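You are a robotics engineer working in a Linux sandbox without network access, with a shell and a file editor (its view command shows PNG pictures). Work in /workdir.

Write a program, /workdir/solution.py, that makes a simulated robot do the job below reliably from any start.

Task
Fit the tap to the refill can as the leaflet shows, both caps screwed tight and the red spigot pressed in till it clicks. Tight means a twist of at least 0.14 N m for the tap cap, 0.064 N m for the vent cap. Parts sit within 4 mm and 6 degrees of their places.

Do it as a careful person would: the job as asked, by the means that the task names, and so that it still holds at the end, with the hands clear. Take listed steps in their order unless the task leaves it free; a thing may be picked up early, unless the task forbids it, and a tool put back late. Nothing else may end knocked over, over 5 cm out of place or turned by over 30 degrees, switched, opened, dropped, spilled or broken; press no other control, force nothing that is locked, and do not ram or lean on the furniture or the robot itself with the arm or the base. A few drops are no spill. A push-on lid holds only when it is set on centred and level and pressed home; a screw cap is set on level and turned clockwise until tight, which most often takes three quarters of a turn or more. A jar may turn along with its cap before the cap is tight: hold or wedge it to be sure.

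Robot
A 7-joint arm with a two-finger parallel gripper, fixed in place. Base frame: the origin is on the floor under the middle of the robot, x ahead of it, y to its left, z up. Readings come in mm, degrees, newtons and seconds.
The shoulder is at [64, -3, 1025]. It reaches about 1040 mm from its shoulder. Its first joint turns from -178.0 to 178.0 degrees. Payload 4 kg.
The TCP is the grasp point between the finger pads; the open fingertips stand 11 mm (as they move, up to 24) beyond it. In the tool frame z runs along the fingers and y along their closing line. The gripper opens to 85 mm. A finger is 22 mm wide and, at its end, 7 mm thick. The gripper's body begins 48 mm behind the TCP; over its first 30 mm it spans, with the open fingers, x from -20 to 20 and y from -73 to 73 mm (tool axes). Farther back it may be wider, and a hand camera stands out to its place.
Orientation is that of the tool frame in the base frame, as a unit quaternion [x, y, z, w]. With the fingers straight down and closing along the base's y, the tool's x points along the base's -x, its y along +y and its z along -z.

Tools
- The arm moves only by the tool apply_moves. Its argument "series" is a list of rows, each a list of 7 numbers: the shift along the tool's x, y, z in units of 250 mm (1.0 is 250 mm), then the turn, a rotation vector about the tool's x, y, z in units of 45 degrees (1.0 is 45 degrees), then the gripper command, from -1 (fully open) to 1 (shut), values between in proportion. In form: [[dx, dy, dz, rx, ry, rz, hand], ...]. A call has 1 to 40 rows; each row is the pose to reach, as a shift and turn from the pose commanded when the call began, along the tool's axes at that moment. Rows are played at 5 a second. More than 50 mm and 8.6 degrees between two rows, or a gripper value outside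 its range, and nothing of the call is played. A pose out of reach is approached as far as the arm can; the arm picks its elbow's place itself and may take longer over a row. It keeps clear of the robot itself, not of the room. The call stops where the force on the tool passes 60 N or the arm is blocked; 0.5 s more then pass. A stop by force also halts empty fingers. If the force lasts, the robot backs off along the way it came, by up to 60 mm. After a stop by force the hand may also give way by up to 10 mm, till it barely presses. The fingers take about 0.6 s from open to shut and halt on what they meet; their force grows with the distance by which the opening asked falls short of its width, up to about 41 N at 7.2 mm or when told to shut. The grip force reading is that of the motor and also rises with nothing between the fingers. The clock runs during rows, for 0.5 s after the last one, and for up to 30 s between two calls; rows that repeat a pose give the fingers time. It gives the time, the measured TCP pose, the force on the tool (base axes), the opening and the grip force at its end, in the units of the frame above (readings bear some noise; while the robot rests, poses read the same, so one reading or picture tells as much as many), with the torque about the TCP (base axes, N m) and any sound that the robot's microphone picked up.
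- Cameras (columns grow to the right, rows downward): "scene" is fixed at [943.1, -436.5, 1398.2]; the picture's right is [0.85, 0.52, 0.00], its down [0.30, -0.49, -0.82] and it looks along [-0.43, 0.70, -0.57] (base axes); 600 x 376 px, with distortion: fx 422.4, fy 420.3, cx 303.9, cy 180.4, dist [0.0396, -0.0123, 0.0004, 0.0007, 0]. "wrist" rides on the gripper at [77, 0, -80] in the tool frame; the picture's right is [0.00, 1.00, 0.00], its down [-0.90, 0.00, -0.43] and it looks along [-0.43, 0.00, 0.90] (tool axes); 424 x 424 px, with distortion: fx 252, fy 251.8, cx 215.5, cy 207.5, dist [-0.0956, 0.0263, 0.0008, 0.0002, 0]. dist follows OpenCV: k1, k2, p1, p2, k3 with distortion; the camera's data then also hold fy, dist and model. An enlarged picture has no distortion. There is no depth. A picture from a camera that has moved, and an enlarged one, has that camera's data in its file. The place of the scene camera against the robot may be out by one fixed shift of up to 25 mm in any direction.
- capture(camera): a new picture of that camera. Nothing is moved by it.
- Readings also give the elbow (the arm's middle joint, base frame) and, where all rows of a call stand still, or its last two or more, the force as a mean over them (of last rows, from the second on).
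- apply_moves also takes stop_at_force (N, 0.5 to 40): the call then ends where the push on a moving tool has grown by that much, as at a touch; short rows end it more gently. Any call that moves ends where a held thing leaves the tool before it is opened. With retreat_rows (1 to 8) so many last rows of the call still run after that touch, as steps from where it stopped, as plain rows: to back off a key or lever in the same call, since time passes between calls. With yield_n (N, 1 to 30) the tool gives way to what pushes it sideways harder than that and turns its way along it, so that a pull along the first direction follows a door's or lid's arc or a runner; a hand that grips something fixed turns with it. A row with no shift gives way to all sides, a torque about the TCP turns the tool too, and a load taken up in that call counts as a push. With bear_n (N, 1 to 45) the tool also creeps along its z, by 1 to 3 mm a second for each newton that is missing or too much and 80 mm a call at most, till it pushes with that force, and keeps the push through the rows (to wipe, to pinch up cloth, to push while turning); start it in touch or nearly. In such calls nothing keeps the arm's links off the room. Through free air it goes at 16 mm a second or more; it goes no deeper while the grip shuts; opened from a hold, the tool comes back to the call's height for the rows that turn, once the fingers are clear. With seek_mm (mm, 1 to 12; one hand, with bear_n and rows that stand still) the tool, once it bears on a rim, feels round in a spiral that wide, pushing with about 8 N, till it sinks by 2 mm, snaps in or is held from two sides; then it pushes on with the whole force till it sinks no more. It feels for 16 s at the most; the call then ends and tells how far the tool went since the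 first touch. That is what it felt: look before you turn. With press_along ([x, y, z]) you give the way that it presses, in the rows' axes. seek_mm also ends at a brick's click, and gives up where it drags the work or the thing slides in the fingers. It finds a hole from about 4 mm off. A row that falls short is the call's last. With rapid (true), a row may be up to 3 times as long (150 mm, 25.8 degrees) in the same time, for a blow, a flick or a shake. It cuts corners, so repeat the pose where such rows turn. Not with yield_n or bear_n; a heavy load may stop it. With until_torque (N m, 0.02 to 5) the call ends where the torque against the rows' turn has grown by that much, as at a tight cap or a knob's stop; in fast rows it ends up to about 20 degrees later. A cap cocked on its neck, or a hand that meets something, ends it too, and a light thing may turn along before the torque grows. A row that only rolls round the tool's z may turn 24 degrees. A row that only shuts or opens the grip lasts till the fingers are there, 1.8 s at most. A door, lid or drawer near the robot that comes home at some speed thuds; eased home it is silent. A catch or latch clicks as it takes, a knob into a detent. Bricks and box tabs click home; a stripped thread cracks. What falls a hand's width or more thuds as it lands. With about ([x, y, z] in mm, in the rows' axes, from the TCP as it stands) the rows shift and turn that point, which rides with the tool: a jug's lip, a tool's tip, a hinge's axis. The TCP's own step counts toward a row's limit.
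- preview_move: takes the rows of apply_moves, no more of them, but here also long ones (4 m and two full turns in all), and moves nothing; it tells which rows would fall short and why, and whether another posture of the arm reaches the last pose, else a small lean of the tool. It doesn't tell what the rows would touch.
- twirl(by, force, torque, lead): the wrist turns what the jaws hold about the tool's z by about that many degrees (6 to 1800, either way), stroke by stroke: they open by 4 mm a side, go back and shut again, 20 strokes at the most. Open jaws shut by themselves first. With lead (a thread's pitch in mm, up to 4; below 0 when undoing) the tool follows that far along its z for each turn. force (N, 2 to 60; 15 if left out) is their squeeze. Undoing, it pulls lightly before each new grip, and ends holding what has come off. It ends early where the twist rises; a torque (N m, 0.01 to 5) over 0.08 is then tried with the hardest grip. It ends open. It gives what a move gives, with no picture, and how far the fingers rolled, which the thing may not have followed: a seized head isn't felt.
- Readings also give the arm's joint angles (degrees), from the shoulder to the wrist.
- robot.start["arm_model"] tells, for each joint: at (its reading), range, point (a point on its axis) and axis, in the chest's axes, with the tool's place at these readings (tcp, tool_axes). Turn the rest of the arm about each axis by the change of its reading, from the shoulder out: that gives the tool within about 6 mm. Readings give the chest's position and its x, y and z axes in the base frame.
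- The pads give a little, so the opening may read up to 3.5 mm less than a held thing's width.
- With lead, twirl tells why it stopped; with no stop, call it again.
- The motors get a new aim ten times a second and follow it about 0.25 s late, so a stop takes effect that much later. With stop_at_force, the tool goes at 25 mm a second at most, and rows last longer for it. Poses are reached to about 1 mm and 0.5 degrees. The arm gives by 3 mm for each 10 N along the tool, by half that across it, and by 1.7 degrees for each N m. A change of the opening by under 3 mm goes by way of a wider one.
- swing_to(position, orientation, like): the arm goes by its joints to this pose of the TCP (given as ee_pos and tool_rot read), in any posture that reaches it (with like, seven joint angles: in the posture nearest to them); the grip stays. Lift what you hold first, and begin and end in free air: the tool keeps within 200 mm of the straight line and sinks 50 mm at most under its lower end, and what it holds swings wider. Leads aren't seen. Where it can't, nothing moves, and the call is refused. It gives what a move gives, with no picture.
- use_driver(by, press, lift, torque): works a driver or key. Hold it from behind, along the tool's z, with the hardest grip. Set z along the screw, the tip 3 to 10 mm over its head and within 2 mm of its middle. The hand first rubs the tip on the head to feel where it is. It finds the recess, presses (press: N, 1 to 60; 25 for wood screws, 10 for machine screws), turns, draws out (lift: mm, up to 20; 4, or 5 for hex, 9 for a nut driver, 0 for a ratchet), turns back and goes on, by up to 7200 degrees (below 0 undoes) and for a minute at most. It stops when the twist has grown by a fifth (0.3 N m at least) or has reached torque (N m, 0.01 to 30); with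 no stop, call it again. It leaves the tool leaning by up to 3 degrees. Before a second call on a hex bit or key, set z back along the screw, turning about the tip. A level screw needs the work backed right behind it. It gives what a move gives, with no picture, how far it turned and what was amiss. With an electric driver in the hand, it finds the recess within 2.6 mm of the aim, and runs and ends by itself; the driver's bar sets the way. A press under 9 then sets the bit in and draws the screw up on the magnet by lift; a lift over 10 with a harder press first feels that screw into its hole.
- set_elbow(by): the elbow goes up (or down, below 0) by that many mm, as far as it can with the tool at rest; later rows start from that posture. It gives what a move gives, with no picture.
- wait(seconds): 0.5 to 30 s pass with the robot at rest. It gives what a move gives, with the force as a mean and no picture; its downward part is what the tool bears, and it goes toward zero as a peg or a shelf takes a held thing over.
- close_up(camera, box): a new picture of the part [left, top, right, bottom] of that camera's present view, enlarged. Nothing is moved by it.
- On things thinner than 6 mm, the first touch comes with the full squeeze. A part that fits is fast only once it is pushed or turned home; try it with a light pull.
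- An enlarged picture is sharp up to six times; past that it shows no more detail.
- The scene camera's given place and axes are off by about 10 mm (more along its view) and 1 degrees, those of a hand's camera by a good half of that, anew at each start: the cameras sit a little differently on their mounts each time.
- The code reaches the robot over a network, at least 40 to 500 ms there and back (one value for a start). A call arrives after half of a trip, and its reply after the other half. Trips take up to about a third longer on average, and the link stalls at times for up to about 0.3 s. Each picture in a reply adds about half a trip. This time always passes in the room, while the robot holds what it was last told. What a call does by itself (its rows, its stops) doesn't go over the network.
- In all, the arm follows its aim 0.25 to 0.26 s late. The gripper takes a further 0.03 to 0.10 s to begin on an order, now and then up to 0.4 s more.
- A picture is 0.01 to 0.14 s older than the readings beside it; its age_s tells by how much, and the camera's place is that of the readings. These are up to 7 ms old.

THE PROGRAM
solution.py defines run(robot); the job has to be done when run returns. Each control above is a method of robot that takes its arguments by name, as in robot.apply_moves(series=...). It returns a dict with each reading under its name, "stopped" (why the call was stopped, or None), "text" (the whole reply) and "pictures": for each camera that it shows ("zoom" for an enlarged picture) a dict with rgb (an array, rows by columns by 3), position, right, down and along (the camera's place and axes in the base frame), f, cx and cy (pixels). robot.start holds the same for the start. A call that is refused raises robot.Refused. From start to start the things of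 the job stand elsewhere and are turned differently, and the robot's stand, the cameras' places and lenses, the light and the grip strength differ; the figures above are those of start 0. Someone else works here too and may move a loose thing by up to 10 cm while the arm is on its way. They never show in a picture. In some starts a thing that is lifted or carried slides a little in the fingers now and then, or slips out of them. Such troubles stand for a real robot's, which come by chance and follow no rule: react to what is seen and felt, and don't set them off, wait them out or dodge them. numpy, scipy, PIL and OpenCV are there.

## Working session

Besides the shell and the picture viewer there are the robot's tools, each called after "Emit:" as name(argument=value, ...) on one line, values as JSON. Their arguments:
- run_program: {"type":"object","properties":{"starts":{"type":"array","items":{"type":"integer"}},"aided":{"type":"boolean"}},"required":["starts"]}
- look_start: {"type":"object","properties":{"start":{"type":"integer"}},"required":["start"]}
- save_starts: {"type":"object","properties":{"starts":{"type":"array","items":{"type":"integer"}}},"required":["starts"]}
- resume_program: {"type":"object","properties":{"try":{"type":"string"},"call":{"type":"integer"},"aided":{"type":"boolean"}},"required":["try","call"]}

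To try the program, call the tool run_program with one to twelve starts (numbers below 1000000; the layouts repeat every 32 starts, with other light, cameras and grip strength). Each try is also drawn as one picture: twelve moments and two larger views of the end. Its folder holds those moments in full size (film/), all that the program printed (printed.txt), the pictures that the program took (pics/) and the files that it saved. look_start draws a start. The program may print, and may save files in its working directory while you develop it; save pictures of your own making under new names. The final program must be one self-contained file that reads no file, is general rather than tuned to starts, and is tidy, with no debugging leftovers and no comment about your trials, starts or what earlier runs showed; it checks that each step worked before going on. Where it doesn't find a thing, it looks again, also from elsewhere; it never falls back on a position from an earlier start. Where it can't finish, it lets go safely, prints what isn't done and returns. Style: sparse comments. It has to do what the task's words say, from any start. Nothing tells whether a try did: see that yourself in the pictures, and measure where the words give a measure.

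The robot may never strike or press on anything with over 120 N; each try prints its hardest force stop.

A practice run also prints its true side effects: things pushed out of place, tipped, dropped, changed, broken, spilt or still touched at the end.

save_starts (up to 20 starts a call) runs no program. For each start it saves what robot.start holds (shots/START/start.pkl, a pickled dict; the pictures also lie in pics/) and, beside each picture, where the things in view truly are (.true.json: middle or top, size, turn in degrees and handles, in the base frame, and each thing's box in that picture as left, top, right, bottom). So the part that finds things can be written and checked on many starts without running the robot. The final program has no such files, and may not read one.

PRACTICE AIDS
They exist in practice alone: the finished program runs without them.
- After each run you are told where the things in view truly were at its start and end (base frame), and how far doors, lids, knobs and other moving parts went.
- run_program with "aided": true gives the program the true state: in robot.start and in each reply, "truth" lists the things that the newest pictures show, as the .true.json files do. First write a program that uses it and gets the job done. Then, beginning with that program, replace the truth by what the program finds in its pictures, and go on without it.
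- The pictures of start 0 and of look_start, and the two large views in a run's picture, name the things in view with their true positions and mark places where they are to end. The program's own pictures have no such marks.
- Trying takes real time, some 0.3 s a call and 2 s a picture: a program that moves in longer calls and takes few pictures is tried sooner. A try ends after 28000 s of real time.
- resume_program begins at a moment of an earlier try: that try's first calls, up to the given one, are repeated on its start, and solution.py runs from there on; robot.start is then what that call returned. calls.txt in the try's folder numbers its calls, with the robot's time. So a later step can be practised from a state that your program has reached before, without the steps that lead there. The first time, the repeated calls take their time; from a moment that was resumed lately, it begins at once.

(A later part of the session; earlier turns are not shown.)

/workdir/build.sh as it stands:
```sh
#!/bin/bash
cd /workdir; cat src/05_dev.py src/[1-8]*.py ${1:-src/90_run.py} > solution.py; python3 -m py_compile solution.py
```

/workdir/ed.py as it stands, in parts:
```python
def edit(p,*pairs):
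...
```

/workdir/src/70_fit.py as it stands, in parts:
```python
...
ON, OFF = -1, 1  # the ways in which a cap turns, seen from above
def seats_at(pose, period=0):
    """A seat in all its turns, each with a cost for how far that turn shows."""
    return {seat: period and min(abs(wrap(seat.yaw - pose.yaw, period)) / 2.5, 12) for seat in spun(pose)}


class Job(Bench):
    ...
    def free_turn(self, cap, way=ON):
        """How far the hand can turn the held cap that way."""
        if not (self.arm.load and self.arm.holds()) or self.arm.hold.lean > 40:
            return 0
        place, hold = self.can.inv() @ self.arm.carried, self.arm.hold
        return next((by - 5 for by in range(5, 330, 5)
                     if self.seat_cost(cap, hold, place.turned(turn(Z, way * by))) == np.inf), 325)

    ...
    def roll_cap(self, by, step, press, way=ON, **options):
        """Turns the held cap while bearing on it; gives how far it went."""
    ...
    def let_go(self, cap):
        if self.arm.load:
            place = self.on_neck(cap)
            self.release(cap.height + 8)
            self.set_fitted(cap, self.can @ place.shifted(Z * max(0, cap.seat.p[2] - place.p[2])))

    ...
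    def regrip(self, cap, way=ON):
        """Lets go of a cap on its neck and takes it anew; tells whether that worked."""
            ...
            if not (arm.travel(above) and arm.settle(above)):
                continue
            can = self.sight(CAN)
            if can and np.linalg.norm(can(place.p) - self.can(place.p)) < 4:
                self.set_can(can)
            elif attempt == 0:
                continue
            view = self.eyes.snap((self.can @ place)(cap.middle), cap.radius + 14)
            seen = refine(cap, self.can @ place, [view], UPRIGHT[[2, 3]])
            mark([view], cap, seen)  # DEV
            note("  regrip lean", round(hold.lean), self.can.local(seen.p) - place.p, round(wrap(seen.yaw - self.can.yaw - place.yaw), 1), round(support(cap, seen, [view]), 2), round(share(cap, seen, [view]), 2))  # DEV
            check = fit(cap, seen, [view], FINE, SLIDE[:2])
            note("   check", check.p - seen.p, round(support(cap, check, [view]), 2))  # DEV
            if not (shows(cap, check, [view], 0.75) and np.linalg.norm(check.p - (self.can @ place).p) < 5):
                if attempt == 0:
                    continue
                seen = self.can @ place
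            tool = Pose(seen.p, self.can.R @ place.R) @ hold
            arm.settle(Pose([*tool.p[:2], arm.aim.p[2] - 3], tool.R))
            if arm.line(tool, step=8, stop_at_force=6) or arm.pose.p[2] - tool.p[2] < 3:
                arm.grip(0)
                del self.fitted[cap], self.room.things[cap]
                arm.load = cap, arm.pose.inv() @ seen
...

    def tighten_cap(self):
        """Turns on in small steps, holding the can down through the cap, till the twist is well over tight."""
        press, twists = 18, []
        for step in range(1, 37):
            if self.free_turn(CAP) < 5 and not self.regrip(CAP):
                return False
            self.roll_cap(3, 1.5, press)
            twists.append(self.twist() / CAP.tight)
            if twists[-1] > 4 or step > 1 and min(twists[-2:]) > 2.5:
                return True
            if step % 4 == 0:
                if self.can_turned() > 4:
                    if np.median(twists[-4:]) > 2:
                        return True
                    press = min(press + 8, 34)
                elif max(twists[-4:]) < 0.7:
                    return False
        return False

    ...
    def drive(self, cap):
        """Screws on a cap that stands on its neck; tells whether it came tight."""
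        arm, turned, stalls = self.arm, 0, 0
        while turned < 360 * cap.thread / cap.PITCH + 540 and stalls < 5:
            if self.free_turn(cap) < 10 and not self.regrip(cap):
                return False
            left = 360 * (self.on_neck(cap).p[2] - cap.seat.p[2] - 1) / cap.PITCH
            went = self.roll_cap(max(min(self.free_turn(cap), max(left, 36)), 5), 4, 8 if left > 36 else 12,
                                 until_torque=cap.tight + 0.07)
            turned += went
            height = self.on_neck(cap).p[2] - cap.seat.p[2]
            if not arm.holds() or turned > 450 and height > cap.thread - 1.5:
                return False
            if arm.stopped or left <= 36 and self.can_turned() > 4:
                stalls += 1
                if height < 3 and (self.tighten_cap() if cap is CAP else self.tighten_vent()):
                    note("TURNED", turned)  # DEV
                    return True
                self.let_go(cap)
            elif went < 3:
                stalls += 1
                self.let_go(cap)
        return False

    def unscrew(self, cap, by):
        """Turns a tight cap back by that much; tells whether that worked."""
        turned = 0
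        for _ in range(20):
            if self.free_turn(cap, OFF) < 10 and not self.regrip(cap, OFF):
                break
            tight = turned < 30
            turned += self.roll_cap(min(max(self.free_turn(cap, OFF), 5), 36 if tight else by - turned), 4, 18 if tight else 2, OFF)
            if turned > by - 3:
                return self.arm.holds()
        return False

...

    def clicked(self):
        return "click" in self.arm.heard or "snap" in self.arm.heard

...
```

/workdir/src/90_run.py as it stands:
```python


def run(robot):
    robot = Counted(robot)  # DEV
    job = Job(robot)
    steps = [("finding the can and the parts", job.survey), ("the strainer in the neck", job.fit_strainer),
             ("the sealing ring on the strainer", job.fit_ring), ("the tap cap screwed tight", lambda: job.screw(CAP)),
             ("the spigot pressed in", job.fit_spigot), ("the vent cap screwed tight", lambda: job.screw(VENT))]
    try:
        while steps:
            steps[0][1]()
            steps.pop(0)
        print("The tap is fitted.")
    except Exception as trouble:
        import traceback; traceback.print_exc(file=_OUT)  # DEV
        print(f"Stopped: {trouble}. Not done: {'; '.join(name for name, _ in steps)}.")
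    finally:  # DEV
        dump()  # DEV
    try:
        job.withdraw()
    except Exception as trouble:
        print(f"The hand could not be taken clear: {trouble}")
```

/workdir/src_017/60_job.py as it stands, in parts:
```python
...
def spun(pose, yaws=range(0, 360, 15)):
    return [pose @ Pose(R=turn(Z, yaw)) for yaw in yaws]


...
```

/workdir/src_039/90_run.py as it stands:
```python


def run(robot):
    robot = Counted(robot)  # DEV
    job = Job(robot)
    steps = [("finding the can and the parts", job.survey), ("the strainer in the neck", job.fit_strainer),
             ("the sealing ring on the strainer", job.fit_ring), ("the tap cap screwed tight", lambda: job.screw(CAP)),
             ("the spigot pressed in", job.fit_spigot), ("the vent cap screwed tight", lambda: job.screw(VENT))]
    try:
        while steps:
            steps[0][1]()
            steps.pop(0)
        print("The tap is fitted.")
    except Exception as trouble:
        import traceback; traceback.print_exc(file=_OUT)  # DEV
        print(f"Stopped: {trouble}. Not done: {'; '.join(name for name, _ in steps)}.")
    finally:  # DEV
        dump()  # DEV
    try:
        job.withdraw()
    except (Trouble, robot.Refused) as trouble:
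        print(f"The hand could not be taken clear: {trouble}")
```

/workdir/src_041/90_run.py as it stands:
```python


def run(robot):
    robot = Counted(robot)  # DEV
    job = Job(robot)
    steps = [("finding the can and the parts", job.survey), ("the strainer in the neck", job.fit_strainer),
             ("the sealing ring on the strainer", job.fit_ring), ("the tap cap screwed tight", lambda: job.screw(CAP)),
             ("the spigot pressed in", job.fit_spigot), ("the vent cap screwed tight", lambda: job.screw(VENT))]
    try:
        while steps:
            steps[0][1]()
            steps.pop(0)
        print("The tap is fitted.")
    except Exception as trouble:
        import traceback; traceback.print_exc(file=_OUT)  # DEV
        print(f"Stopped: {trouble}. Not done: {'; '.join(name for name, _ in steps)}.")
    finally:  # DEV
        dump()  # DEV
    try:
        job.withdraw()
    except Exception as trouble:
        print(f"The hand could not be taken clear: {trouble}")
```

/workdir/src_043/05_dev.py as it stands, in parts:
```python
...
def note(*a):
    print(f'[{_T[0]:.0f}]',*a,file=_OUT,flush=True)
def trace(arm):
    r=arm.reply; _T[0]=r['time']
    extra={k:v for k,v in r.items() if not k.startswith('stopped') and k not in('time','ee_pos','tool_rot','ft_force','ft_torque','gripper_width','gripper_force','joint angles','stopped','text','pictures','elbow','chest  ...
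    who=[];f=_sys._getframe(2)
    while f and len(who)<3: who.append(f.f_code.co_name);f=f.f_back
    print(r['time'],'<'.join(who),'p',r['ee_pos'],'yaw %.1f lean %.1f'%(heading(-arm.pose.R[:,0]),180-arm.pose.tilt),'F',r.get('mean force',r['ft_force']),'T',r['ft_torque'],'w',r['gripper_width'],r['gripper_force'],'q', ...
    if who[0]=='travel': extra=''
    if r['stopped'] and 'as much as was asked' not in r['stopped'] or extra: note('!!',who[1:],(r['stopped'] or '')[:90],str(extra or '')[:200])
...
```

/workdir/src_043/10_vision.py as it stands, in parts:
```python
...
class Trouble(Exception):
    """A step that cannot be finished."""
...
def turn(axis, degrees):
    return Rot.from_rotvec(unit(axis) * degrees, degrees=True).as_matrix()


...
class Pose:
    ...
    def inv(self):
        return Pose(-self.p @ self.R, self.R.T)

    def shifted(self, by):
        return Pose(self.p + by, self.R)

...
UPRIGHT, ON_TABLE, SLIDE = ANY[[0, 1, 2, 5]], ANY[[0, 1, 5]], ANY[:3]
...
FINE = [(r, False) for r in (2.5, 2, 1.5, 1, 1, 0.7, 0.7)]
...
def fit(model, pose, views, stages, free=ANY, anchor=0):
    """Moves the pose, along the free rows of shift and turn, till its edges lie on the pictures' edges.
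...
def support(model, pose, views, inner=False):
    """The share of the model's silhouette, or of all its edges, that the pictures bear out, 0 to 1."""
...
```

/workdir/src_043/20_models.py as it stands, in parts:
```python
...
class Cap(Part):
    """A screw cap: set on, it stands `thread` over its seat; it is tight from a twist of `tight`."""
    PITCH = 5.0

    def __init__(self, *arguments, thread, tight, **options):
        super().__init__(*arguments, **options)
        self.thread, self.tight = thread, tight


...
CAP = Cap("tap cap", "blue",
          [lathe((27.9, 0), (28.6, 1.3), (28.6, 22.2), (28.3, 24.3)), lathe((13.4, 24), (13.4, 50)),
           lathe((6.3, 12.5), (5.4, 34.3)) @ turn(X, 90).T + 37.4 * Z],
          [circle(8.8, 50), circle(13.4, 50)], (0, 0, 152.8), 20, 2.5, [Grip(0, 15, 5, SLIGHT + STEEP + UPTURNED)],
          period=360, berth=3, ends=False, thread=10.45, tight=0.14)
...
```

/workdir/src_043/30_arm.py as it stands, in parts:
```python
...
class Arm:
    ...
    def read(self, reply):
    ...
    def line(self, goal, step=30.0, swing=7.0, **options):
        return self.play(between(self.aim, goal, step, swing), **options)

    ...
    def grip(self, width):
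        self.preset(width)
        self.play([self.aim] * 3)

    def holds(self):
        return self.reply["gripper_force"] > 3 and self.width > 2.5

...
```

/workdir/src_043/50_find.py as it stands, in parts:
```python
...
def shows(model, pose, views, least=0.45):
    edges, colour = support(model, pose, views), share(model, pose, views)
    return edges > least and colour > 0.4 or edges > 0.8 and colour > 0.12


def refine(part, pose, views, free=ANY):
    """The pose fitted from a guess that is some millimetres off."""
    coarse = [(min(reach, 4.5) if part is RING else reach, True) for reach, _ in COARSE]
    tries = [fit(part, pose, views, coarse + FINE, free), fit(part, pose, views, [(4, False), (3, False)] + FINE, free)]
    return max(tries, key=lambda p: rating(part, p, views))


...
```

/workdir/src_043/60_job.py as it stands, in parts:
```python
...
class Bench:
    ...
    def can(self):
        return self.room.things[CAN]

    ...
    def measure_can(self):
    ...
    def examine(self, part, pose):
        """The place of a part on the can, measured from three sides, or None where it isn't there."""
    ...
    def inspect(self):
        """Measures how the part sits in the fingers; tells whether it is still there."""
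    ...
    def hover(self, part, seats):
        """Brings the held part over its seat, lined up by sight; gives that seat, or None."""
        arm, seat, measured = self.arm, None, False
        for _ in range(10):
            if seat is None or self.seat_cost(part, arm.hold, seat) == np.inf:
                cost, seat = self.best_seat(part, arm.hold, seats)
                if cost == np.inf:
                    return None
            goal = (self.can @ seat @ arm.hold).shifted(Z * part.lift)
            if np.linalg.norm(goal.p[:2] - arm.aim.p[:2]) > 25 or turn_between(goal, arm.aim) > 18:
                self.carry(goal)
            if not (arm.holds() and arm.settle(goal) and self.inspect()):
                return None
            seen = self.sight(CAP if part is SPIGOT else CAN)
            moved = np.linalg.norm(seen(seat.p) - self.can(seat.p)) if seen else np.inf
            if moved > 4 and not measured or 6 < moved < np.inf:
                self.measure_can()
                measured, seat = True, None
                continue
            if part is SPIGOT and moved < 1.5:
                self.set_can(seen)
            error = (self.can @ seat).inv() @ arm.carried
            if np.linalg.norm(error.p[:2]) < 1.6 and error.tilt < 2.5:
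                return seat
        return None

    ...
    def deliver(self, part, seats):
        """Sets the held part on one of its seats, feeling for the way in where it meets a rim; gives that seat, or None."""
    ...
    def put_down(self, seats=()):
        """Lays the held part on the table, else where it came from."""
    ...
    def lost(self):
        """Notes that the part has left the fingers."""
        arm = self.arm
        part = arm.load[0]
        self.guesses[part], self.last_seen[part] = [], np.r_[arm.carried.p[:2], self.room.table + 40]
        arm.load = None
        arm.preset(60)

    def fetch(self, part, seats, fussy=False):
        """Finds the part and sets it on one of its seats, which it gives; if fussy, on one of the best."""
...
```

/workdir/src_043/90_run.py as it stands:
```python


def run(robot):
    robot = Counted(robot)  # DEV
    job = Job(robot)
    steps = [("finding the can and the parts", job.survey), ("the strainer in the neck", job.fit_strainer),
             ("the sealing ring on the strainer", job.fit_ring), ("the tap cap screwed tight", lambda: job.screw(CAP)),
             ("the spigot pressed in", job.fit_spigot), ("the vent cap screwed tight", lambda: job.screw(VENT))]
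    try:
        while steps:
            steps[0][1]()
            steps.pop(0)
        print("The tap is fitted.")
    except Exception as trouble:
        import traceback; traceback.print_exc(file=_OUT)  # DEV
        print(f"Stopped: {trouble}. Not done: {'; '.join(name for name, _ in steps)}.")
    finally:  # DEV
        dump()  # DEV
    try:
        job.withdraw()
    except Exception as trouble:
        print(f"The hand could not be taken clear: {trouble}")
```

View /workdir/v/m.png

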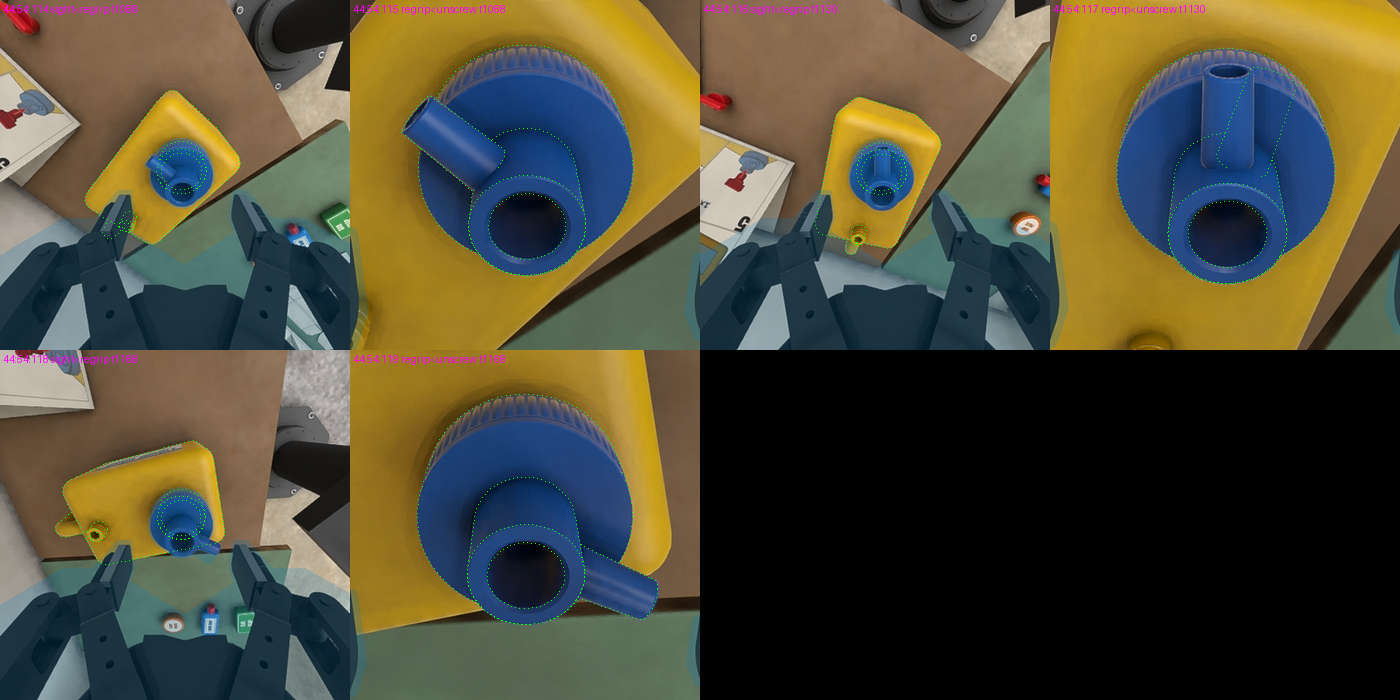

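```bash
cd /workdir && cat > /tmp/e.py <<'E'
exec(open('/workdir/ed.py').read())
edit('70_fit.py',
("""            seen = refine(cap, self.can @ place, [view], UPRIGHT[[2, 3]])
""","""            tries = [fit(cap, start, [view], [(4, False), (3, False)] + FINE, UPRIGHT[2:])
                     for start in spun(self.can @ place, (0, -12, 12) if cap.period else (0,))]
            seen = max([refine(cap, self.can @ place, [view], UPRIGHT[2:]), *tries], key=lambda p: support(cap, p, [view], inner=True))
"""),
("""            if not (shows(cap, check, [view], 0.75) and np.linalg.norm(check.p - (self.can @ place).p) < 5):
""","""            off = (self.can @ place).inv() @ check
            if not (shows(cap, check, [view], 0.75) and np.linalg.norm(off.p) < 5 and (abs(off.yaw) < 10 or not cap.period)):
"""),
('''    def tighten_cap(self):
        """Turns on in small steps, holding the can down through the cap, till the twist is well over tight."""
        press, twists = 18, []
''','''    def firm_press(self):
        """A push that holds the can down through the cap without sliding the pads down it."""
        return max(0.4 * self.arm.reply["gripper_force"], 2)

    def tighten_cap(self):
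        """Turns on in small steps till the twist is far over tight, or stays over it while the pads slip."""
        press, twists = self.firm_press(), []
'''),
("""            if twists[-1] > 4 or step > 1 and min(twists[-2:]) > 2.5:
                return True
""","""            firm = np.flatnonzero(np.array(twists) > 1.6)
            if twists[-1] > 4 or step > 1 and min(twists[-2:]) > 2.5 or twists[-1] > 1.6 and len(firm) >= 4 and np.ptp(firm) >= 8:
                return True
"""),
(('    def unscrew(self, cap, by):','    def clicked(self):'),'''    def unscrew(self, cap):
        """Turns a tight cap back till it lifts off its neck; tells whether it did."""
        arm, turned, whole = self.arm, 0, 360 * cap.thread / cap.PITCH + 30
        while turned < whole + 120 and (self.free_turn(cap, OFF) >= 10 or self.regrip(cap, OFF)):
            by, press = (36, self.firm_press()) if turned < 30 else (max(whole - turned, 30), 2)
            turned += max(self.roll_cap(max(min(self.free_turn(cap, OFF), by), 5), 4, press, OFF), 20)
            if turned > whole - 10 and (self.free_turn(cap) >= 90 or self.regrip(cap)):
                if arm.line(arm.aim.shifted(Z * cap.lift), step=4, stop_at_force=8) or not arm.holds():
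                    del self.fitted[cap]  # DEV
                    return True
        return False

    def screw(self, cap):
        # The cap is set on turned back by what its thread takes, so that it ends as the leaflet shows.
        seats = seats_at(cap.seat @ Pose(Z * cap.thread, turn(Z, 360 * cap.thread / cap.PITCH)), cap.period)
        arm, on_neck, resets = self.arm, False, 3 if cap.period else 0
        self.measure_can()
        for _ in range(4 + resets):
            if not on_neck:
                self.fetch(cap, seats, fussy=True)
            if arm.load:
                arm.grip(0)
            tight = self.drive(cap)
            self.let_go(cap)
            self.measure_can()
            place = self.examine(cap, self.room.things[cap])
            on_neck = place and place.tilt < 4 and place.p[2] < cap.seat.p[2] + cap.thread - 1.5
            if tight and on_neck and np.linalg.norm(place.p - cap.seat.p) < 2:
                if not resets or abs(place.yaw) < 5:
                    return
                resets -= 1
                note("RESET", place.yaw)  # DEV
                if self.unscrew(cap) and not (self.inspect() and self.deliver(cap, seats)):
                    on_neck = False
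                    self.put_down(seats) if arm.holds() else self.lost()
        raise Trouble(f"the {cap.name} does not come tight")

'''))
edit('70_fit.py',("""                    del self.fitted[cap]  # DEV
""",""))
edit('60_job.py',("""        for _ in range(10):
            if seat is None or self.seat_cost""","""        for tries in range(10):
            if seat is None or self.seat_cost"""),
("""            if np.linalg.norm(error.p[:2]) < 1.6 and error.tilt < 2.5:
""","""            if np.linalg.norm(error.p[:2]) < 1.6 and error.tilt < 2.5 and (abs(error.yaw) < 2 or not part.period or tries > 3):
"""))
E
python3 /tmp/e.py; cat ed.py; sed -n '/def unscrew/,/def fit_spigot/p' src/70_fit.py
```

```text
def edit(p,*pairs):
    p='/workdir/src/'+p;s=open(p).read()
    for a,b in pairs:
        if isinstance(a,tuple):
            i=s.index(a[0]);j=s.index(a[1],i) if a[1] else len(s);s=s[:i]+b+s[j:]
        else:
            assert s.count(a)==1,(p,a,s.count(a));s=s.replace(a,b)
    open(p,'w').write(s)
    def unscrew(self, cap):
        """Turns a tight cap back till it lifts off its neck; tells whether it did."""
        arm, turned, whole = self.arm, 0, 360 * cap.thread / cap.PITCH + 30
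        while turned < whole + 120 and (self.free_turn(cap, OFF) >= 10 or self.regrip(cap, OFF)):
            by, press = (36, self.firm_press()) if turned < 30 else (max(whole - turned, 30), 2)
            turned += max(self.roll_cap(max(min(self.free_turn(cap, OFF), by), 5), 4, press, OFF), 20)
            if turned > whole - 10 and (self.free_turn(cap) >= 90 or self.regrip(cap)):
                if arm.line(arm.aim.shifted(Z * cap.lift), step=4, stop_at_force=8) or not arm.holds():
                    return True
        return False

    def screw(self, cap):
        # The cap is set on turned back by what its thread takes, so that it ends as the leaflet shows.
        seats = seats_at(cap.seat @ Pose(Z * cap.thread, turn(Z, 360 * cap.thread / cap.PITCH)), cap.period)
        arm, on_neck, resets = self.arm, False, 3 if cap.period else 0
        self.measure_can()
        for _ in range(4 + resets):
            if not on_neck:
                self.fetch(cap, seats, fussy=True)
            if arm.load:
                arm.grip(0)
            tight = self.drive(cap)
            self.let_go(cap)
            self.measure_can()
            place = self.examine(cap, self.room.things[cap])
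            on_neck = place and place.tilt < 4 and place.p[2] < cap.seat.p[2] + cap.thread - 1.5
            if tight and on_neck and np.linalg.norm(place.p - cap.seat.p) < 2:
                if not resets or abs(place.yaw) < 5:
                    return
                resets -= 1
                note("RESET", place.yaw)  # DEV
                if self.unscrew(cap) and not (self.inspect() and self.deliver(cap, seats)):
                    on_neck = False
                    self.put_down(seats) if arm.holds() else self.lost()
        raise Trouble(f"the {cap.name} does not come tight")

    def clicked(self):
        return "click" in self.arm.heard or "snap" in self.arm.heard

    def fit_spigot(self):
```

```bash
cd /workdir && cat > /tmp/e.py <<'E'
exec(open('/workdir/ed.py').read())
edit('70_fit.py',
(('    def unscrew(self, cap):','    def clicked(self):'),'''    def unscrew(self, cap):
        """Turns a tight cap back till it lifts off its neck; tells whether it did."""
        arm, turned, whole = self.arm, 0, cap.turn + 30
        while turned < whole + 120 and (self.free_turn(cap, OFF) >= 10 or self.regrip(cap, OFF)):
            by, press = (36, self.firm_press()) if turned < 30 else (max(whole - turned, 30), 2)
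            turned += max(self.roll_cap(np.clip(self.free_turn(cap, OFF), 5, by), 4, press, OFF), 10)
            if turned > whole - 10 and (self.free_turn(cap) >= 90 or self.regrip(cap)):
                if arm.line(arm.aim.shifted(Z * cap.lift), step=4, stop_at_force=8):
                    return True
        return False

    def screw(self, cap):
        # The cap is set on turned back by what its thread takes, so that it ends as the leaflet shows.
        top = cap.seat @ Pose(Z * cap.thread, turn(Z, cap.turn))
        arm, seats, standing, resets = self.arm, seats_at(top, cap.period), False, 3
        self.measure_can()
        for tries in range(8):
            if not standing:
                self.fetch(cap, seats, fussy=True)
            if arm.load:
                arm.grip(0)
            tight = self.drive(cap)
            self.let_go(cap)
            self.measure_can()
            place = self.examine(cap, self.room.things[cap])
            # A cap that has not sunk may be caught by the thread all the same, so it gets a second try.
            standing = place and place.tilt < 4 and place.p[2] < top.p[2] + (-1.5 if tries % 2 else 1)
            if tight and standing and np.linalg.norm(place.p - cap.seat.p) < 2:
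                if not cap.period or abs(place.yaw) < 5:
                    return
                if not resets or tries > 4:
                    return print(f"Not done: the spout stays {abs(place.yaw):.0f} degrees off its place.")
                resets -= 1
                note("RESET", place.yaw)  # DEV
                if self.unscrew(cap) and not (self.inspect() and self.deliver(cap, seats)):
                    standing = False
                    self.put_down(seats) if arm.holds() else self.lost()
        raise Trouble(f"the {cap.name} does not come tight")

'''),("while turned < 360 * cap.thread / cap.PITCH + 540","while turned < cap.turn + 540"))
edit('20_models.py',("self.thread, self.tight = thread, tight","self.thread, self.turn, self.tight = thread, 360 * thread / self.PITCH, tight"),
('"""A screw cap: set on, it stands `thread` over its seat; it is tight from a twist of `tight`."""','"""A screw cap: set on, it stands `thread` over its seat, which takes `turn`; it is tight from a twist of `tight`."""'))
E
python3 /tmp/e.py; cat > e22.py <<'E'

_fetch=Job.fetch
def _f(self,part,seats,fussy=False,_n=[0]):
    if part is CAP and not _n[0]:
        _n[0]=1; top=min(seats,key=seats.get); seats=seats_at(top@Pose(R=turn(Z,15 if self.can.yaw>0 else -15)),360)
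    return _fetch(self,part,seats,fussy)
Job.fetch=_f
E
cat e22.py src/90_run.py > /tmp/r22.py; ./build.sh /tmp/r22.py
```

```text
(no output)
```

Emit:
run_program(starts=[54,96,97,106,104,71])

```text
start 54: the program ran to its end; ended at 1518 s after 697 calls; force stops 0; side effects: none; picture: runs/045_start54/film.png
truly, at the start (base frame, mm): refill can middle [464.0, 360.0, 823.0], turned 54.0 degrees; strainer cup middle [555.0, 267.0, 761.0], turned -126.0 degrees; sealing ring middle [614.0, 15.0, 764.0], turned -39.0 degrees; tap cap middle [463.0, 163.0, 765.0], turned -18.0 degrees; tap spigot middle [646.0, 180.0, 761.0], turned -46.0 degrees; vent cap middle [514.0, 57.0, 748.0], turned -16.0 degrees; soap bar middle [67.0, 463.0, 751.0], turned -41.0 degrees; sample flask middle [133.0, 524.0, 750.0], turned -48.0 degrees; soap paste tub middle [197.0, 593.0, 750.0], turned -45.0 degrees
truly, at the end (base frame, mm): refill can middle [461.0, 362.0, 823.0], turned 55.0 degrees; tap cap middle [427.0, 307.0, 918.0], turned 57.0 degrees; tap spigot middle [423.0, 309.0, 941.0], turned -124.0 degrees; vent cap middle [478.0, 387.0, 896.0], turned -67.0 degrees; soap bar middle [67.0, 463.0, 751.0], turned -41.0 degrees; sample flask middle [133.0, 524.0, 750.0], turned -48.0 degrees; soap paste tub middle [197.0, 593.0, 750.0], turned -45.0 degrees
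The tap is fitted.

start 96: the program ran to its end; ended at 1326 s after 600 calls; force stops 0; side effects: none; picture: runs/045_start96/film.png
truly, at the start (base frame, mm): refill can middle [499.0, 398.0, 823.0], turned -178.0 degrees; strainer cup middle [645.0, 232.0, 761.0], turned 80.0 degrees; sealing ring middle [663.0, 31.0, 764.0], turned -49.0 degrees; tap cap middle [661.0, -78.0, 767.0], turned 17.0 degrees; tap spigot middle [551.0, 185.0, 761.0], turned -62.0 degrees; vent cap middle [741.0, -23.0, 758.0], turned -158.0 degrees; soap bar middle [103.0, 499.0, 751.0], turned -41.0 degrees; sample flask middle [169.0, 559.0, 750.0], turned -48.0 degrees
truly, at the end (base frame, mm): refill can middle [503.0, 398.0, 823.0], turned -180.0 degrees; tap cap middle [568.0, 402.0, 918.0], turned -179.0 degrees; tap spigot middle [568.0, 399.0, 941.0], turned 1.0 degrees; vent cap middle [473.0, 398.0, 896.0], turned -128.0 degrees; soap bar middle [103.0, 499.0, 751.0], turned -41.0 degrees; sample flask middle [169.0, 559.0, 750.0], turned -48.0 degrees
The tap is fitted.

start 97: the program ran to its end; ended at 999 s after 490 calls; force stops 0; side effects: none; picture: runs/045_start97/film.png
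truly, at the start (base frame, mm): refill can middle [482.0, 478.0, 823.0], turned 58.0 degrees; strainer cup middle [604.0, 383.0, 761.0], turned 1.0 degrees; sealing ring middle [667.0, 171.0, 764.0], turned -45.0 degrees; tap cap middle [574.0, 287.0, 765.0], turned -122.0 degrees; tap spigot middle [774.0, 122.0, 771.0], turned -16.0 degrees; vent cap middle [493.0, 306.0, 748.0], turned 108.0 degrees
truly, at the end (base frame, mm): refill can middle [485.0, 477.0, 823.0], turned 53.0 degrees; tap cap middle [449.0, 423.0, 918.0], turned 55.0 degrees; tap spigot middle [446.0, 425.0, 941.0], turned 55.0 degrees; vent cap middle [503.0, 501.0, 896.0], turned 112.0 degrees
The tap is fitted.

start 106: the program ran to its end; ended at 1022 s after 468 calls; force stops 0; side effects: none; picture: runs/045_start106/film.png
truly, at the start (base frame, mm): refill can middle [396.0, 355.0, 823.0], turned 145.0 degrees; strainer cup middle [514.0, 227.0, 761.0], turned 145.0 degrees; sealing ring middle [589.0, 114.0, 764.0], turned -52.0 degrees; tap cap middle [507.0, 475.0, 765.0], turned 26.0 degrees; tap spigot middle [481.0, 171.0, 761.0], turned 28.0 degrees; vent cap middle [609.0, 285.0, 748.0], turned 35.0 degrees
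truly, at the end (base frame, mm): refill can middle [399.0, 357.0, 823.0], turned 142.0 degrees; tap cap middle [453.0, 321.0, 918.0], turned 143.0 degrees; tap spigot middle [450.0, 318.0, 941.0], turned -36.0 degrees; vent cap middle [375.0, 376.0, 896.0], turned -50.0 degrees
The tap is fitted.

start 104: the program ran to its end; ended at 1677 s after 903 calls; force stops 0; side effects: none; picture: runs/045_start104/film.png
truly, at the start (base frame, mm): refill can middle [474.0, 531.0, 823.0], turned -88.0 degrees; strainer cup middle [545.0, 330.0, 761.0], turned 31.0 degrees; sealing ring middle [627.0, 207.0, 764.0], turned -52.0 degrees; tap cap middle [633.0, 397.0, 765.0], turned 138.0 degrees; tap spigot middle [725.0, 137.0, 771.0], turned -48.0 degrees; vent cap middle [773.0, 59.0, 748.0], turned -171.0 degrees
truly, at the end (base frame, mm): refill can middle [477.0, 539.0, 823.0], turned -89.0 degrees; tap cap middle [472.0, 604.0, 918.0], turned -87.0 degrees; tap spigot middle [476.0, 604.0, 941.0], turned 92.0 degrees; vent cap middle [478.0, 509.0, 896.0], turned 158.0 degrees
The tap is fitted.

start 71: the program ran to its end; ended at 2394 s after 1341 calls; force stops 0; side effects: none; picture: runs/045_start71/film.png
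truly, at the start (base frame, mm): refill can middle [513.0, 503.0, 823.0], turned -124.0 degrees; strainer cup middle [485.0, 306.0, 761.0], turned 148.0 degrees; sealing ring middle [638.0, 192.0, 764.0], turned -48.0 degrees; tap cap middle [656.0, 371.0, 765.0], turned -85.0 degrees; tap spigot middle [707.0, 144.0, 771.0], turned -23.0 degrees; vent cap middle [750.0, 69.0, 748.0], turned -54.0 degrees
truly, at the end (base frame, mm): refill can middle [512.0, 507.0, 823.0], turned -126.0 degrees; tap cap middle [547.0, 562.0, 918.0], turned -126.0 degrees; tap spigot middle [550.0, 560.0, 941.0], turned 54.0 degrees; vent cap middle [494.0, 483.0, 896.0], turned -49.0 degrees
The tap is fitted.
```

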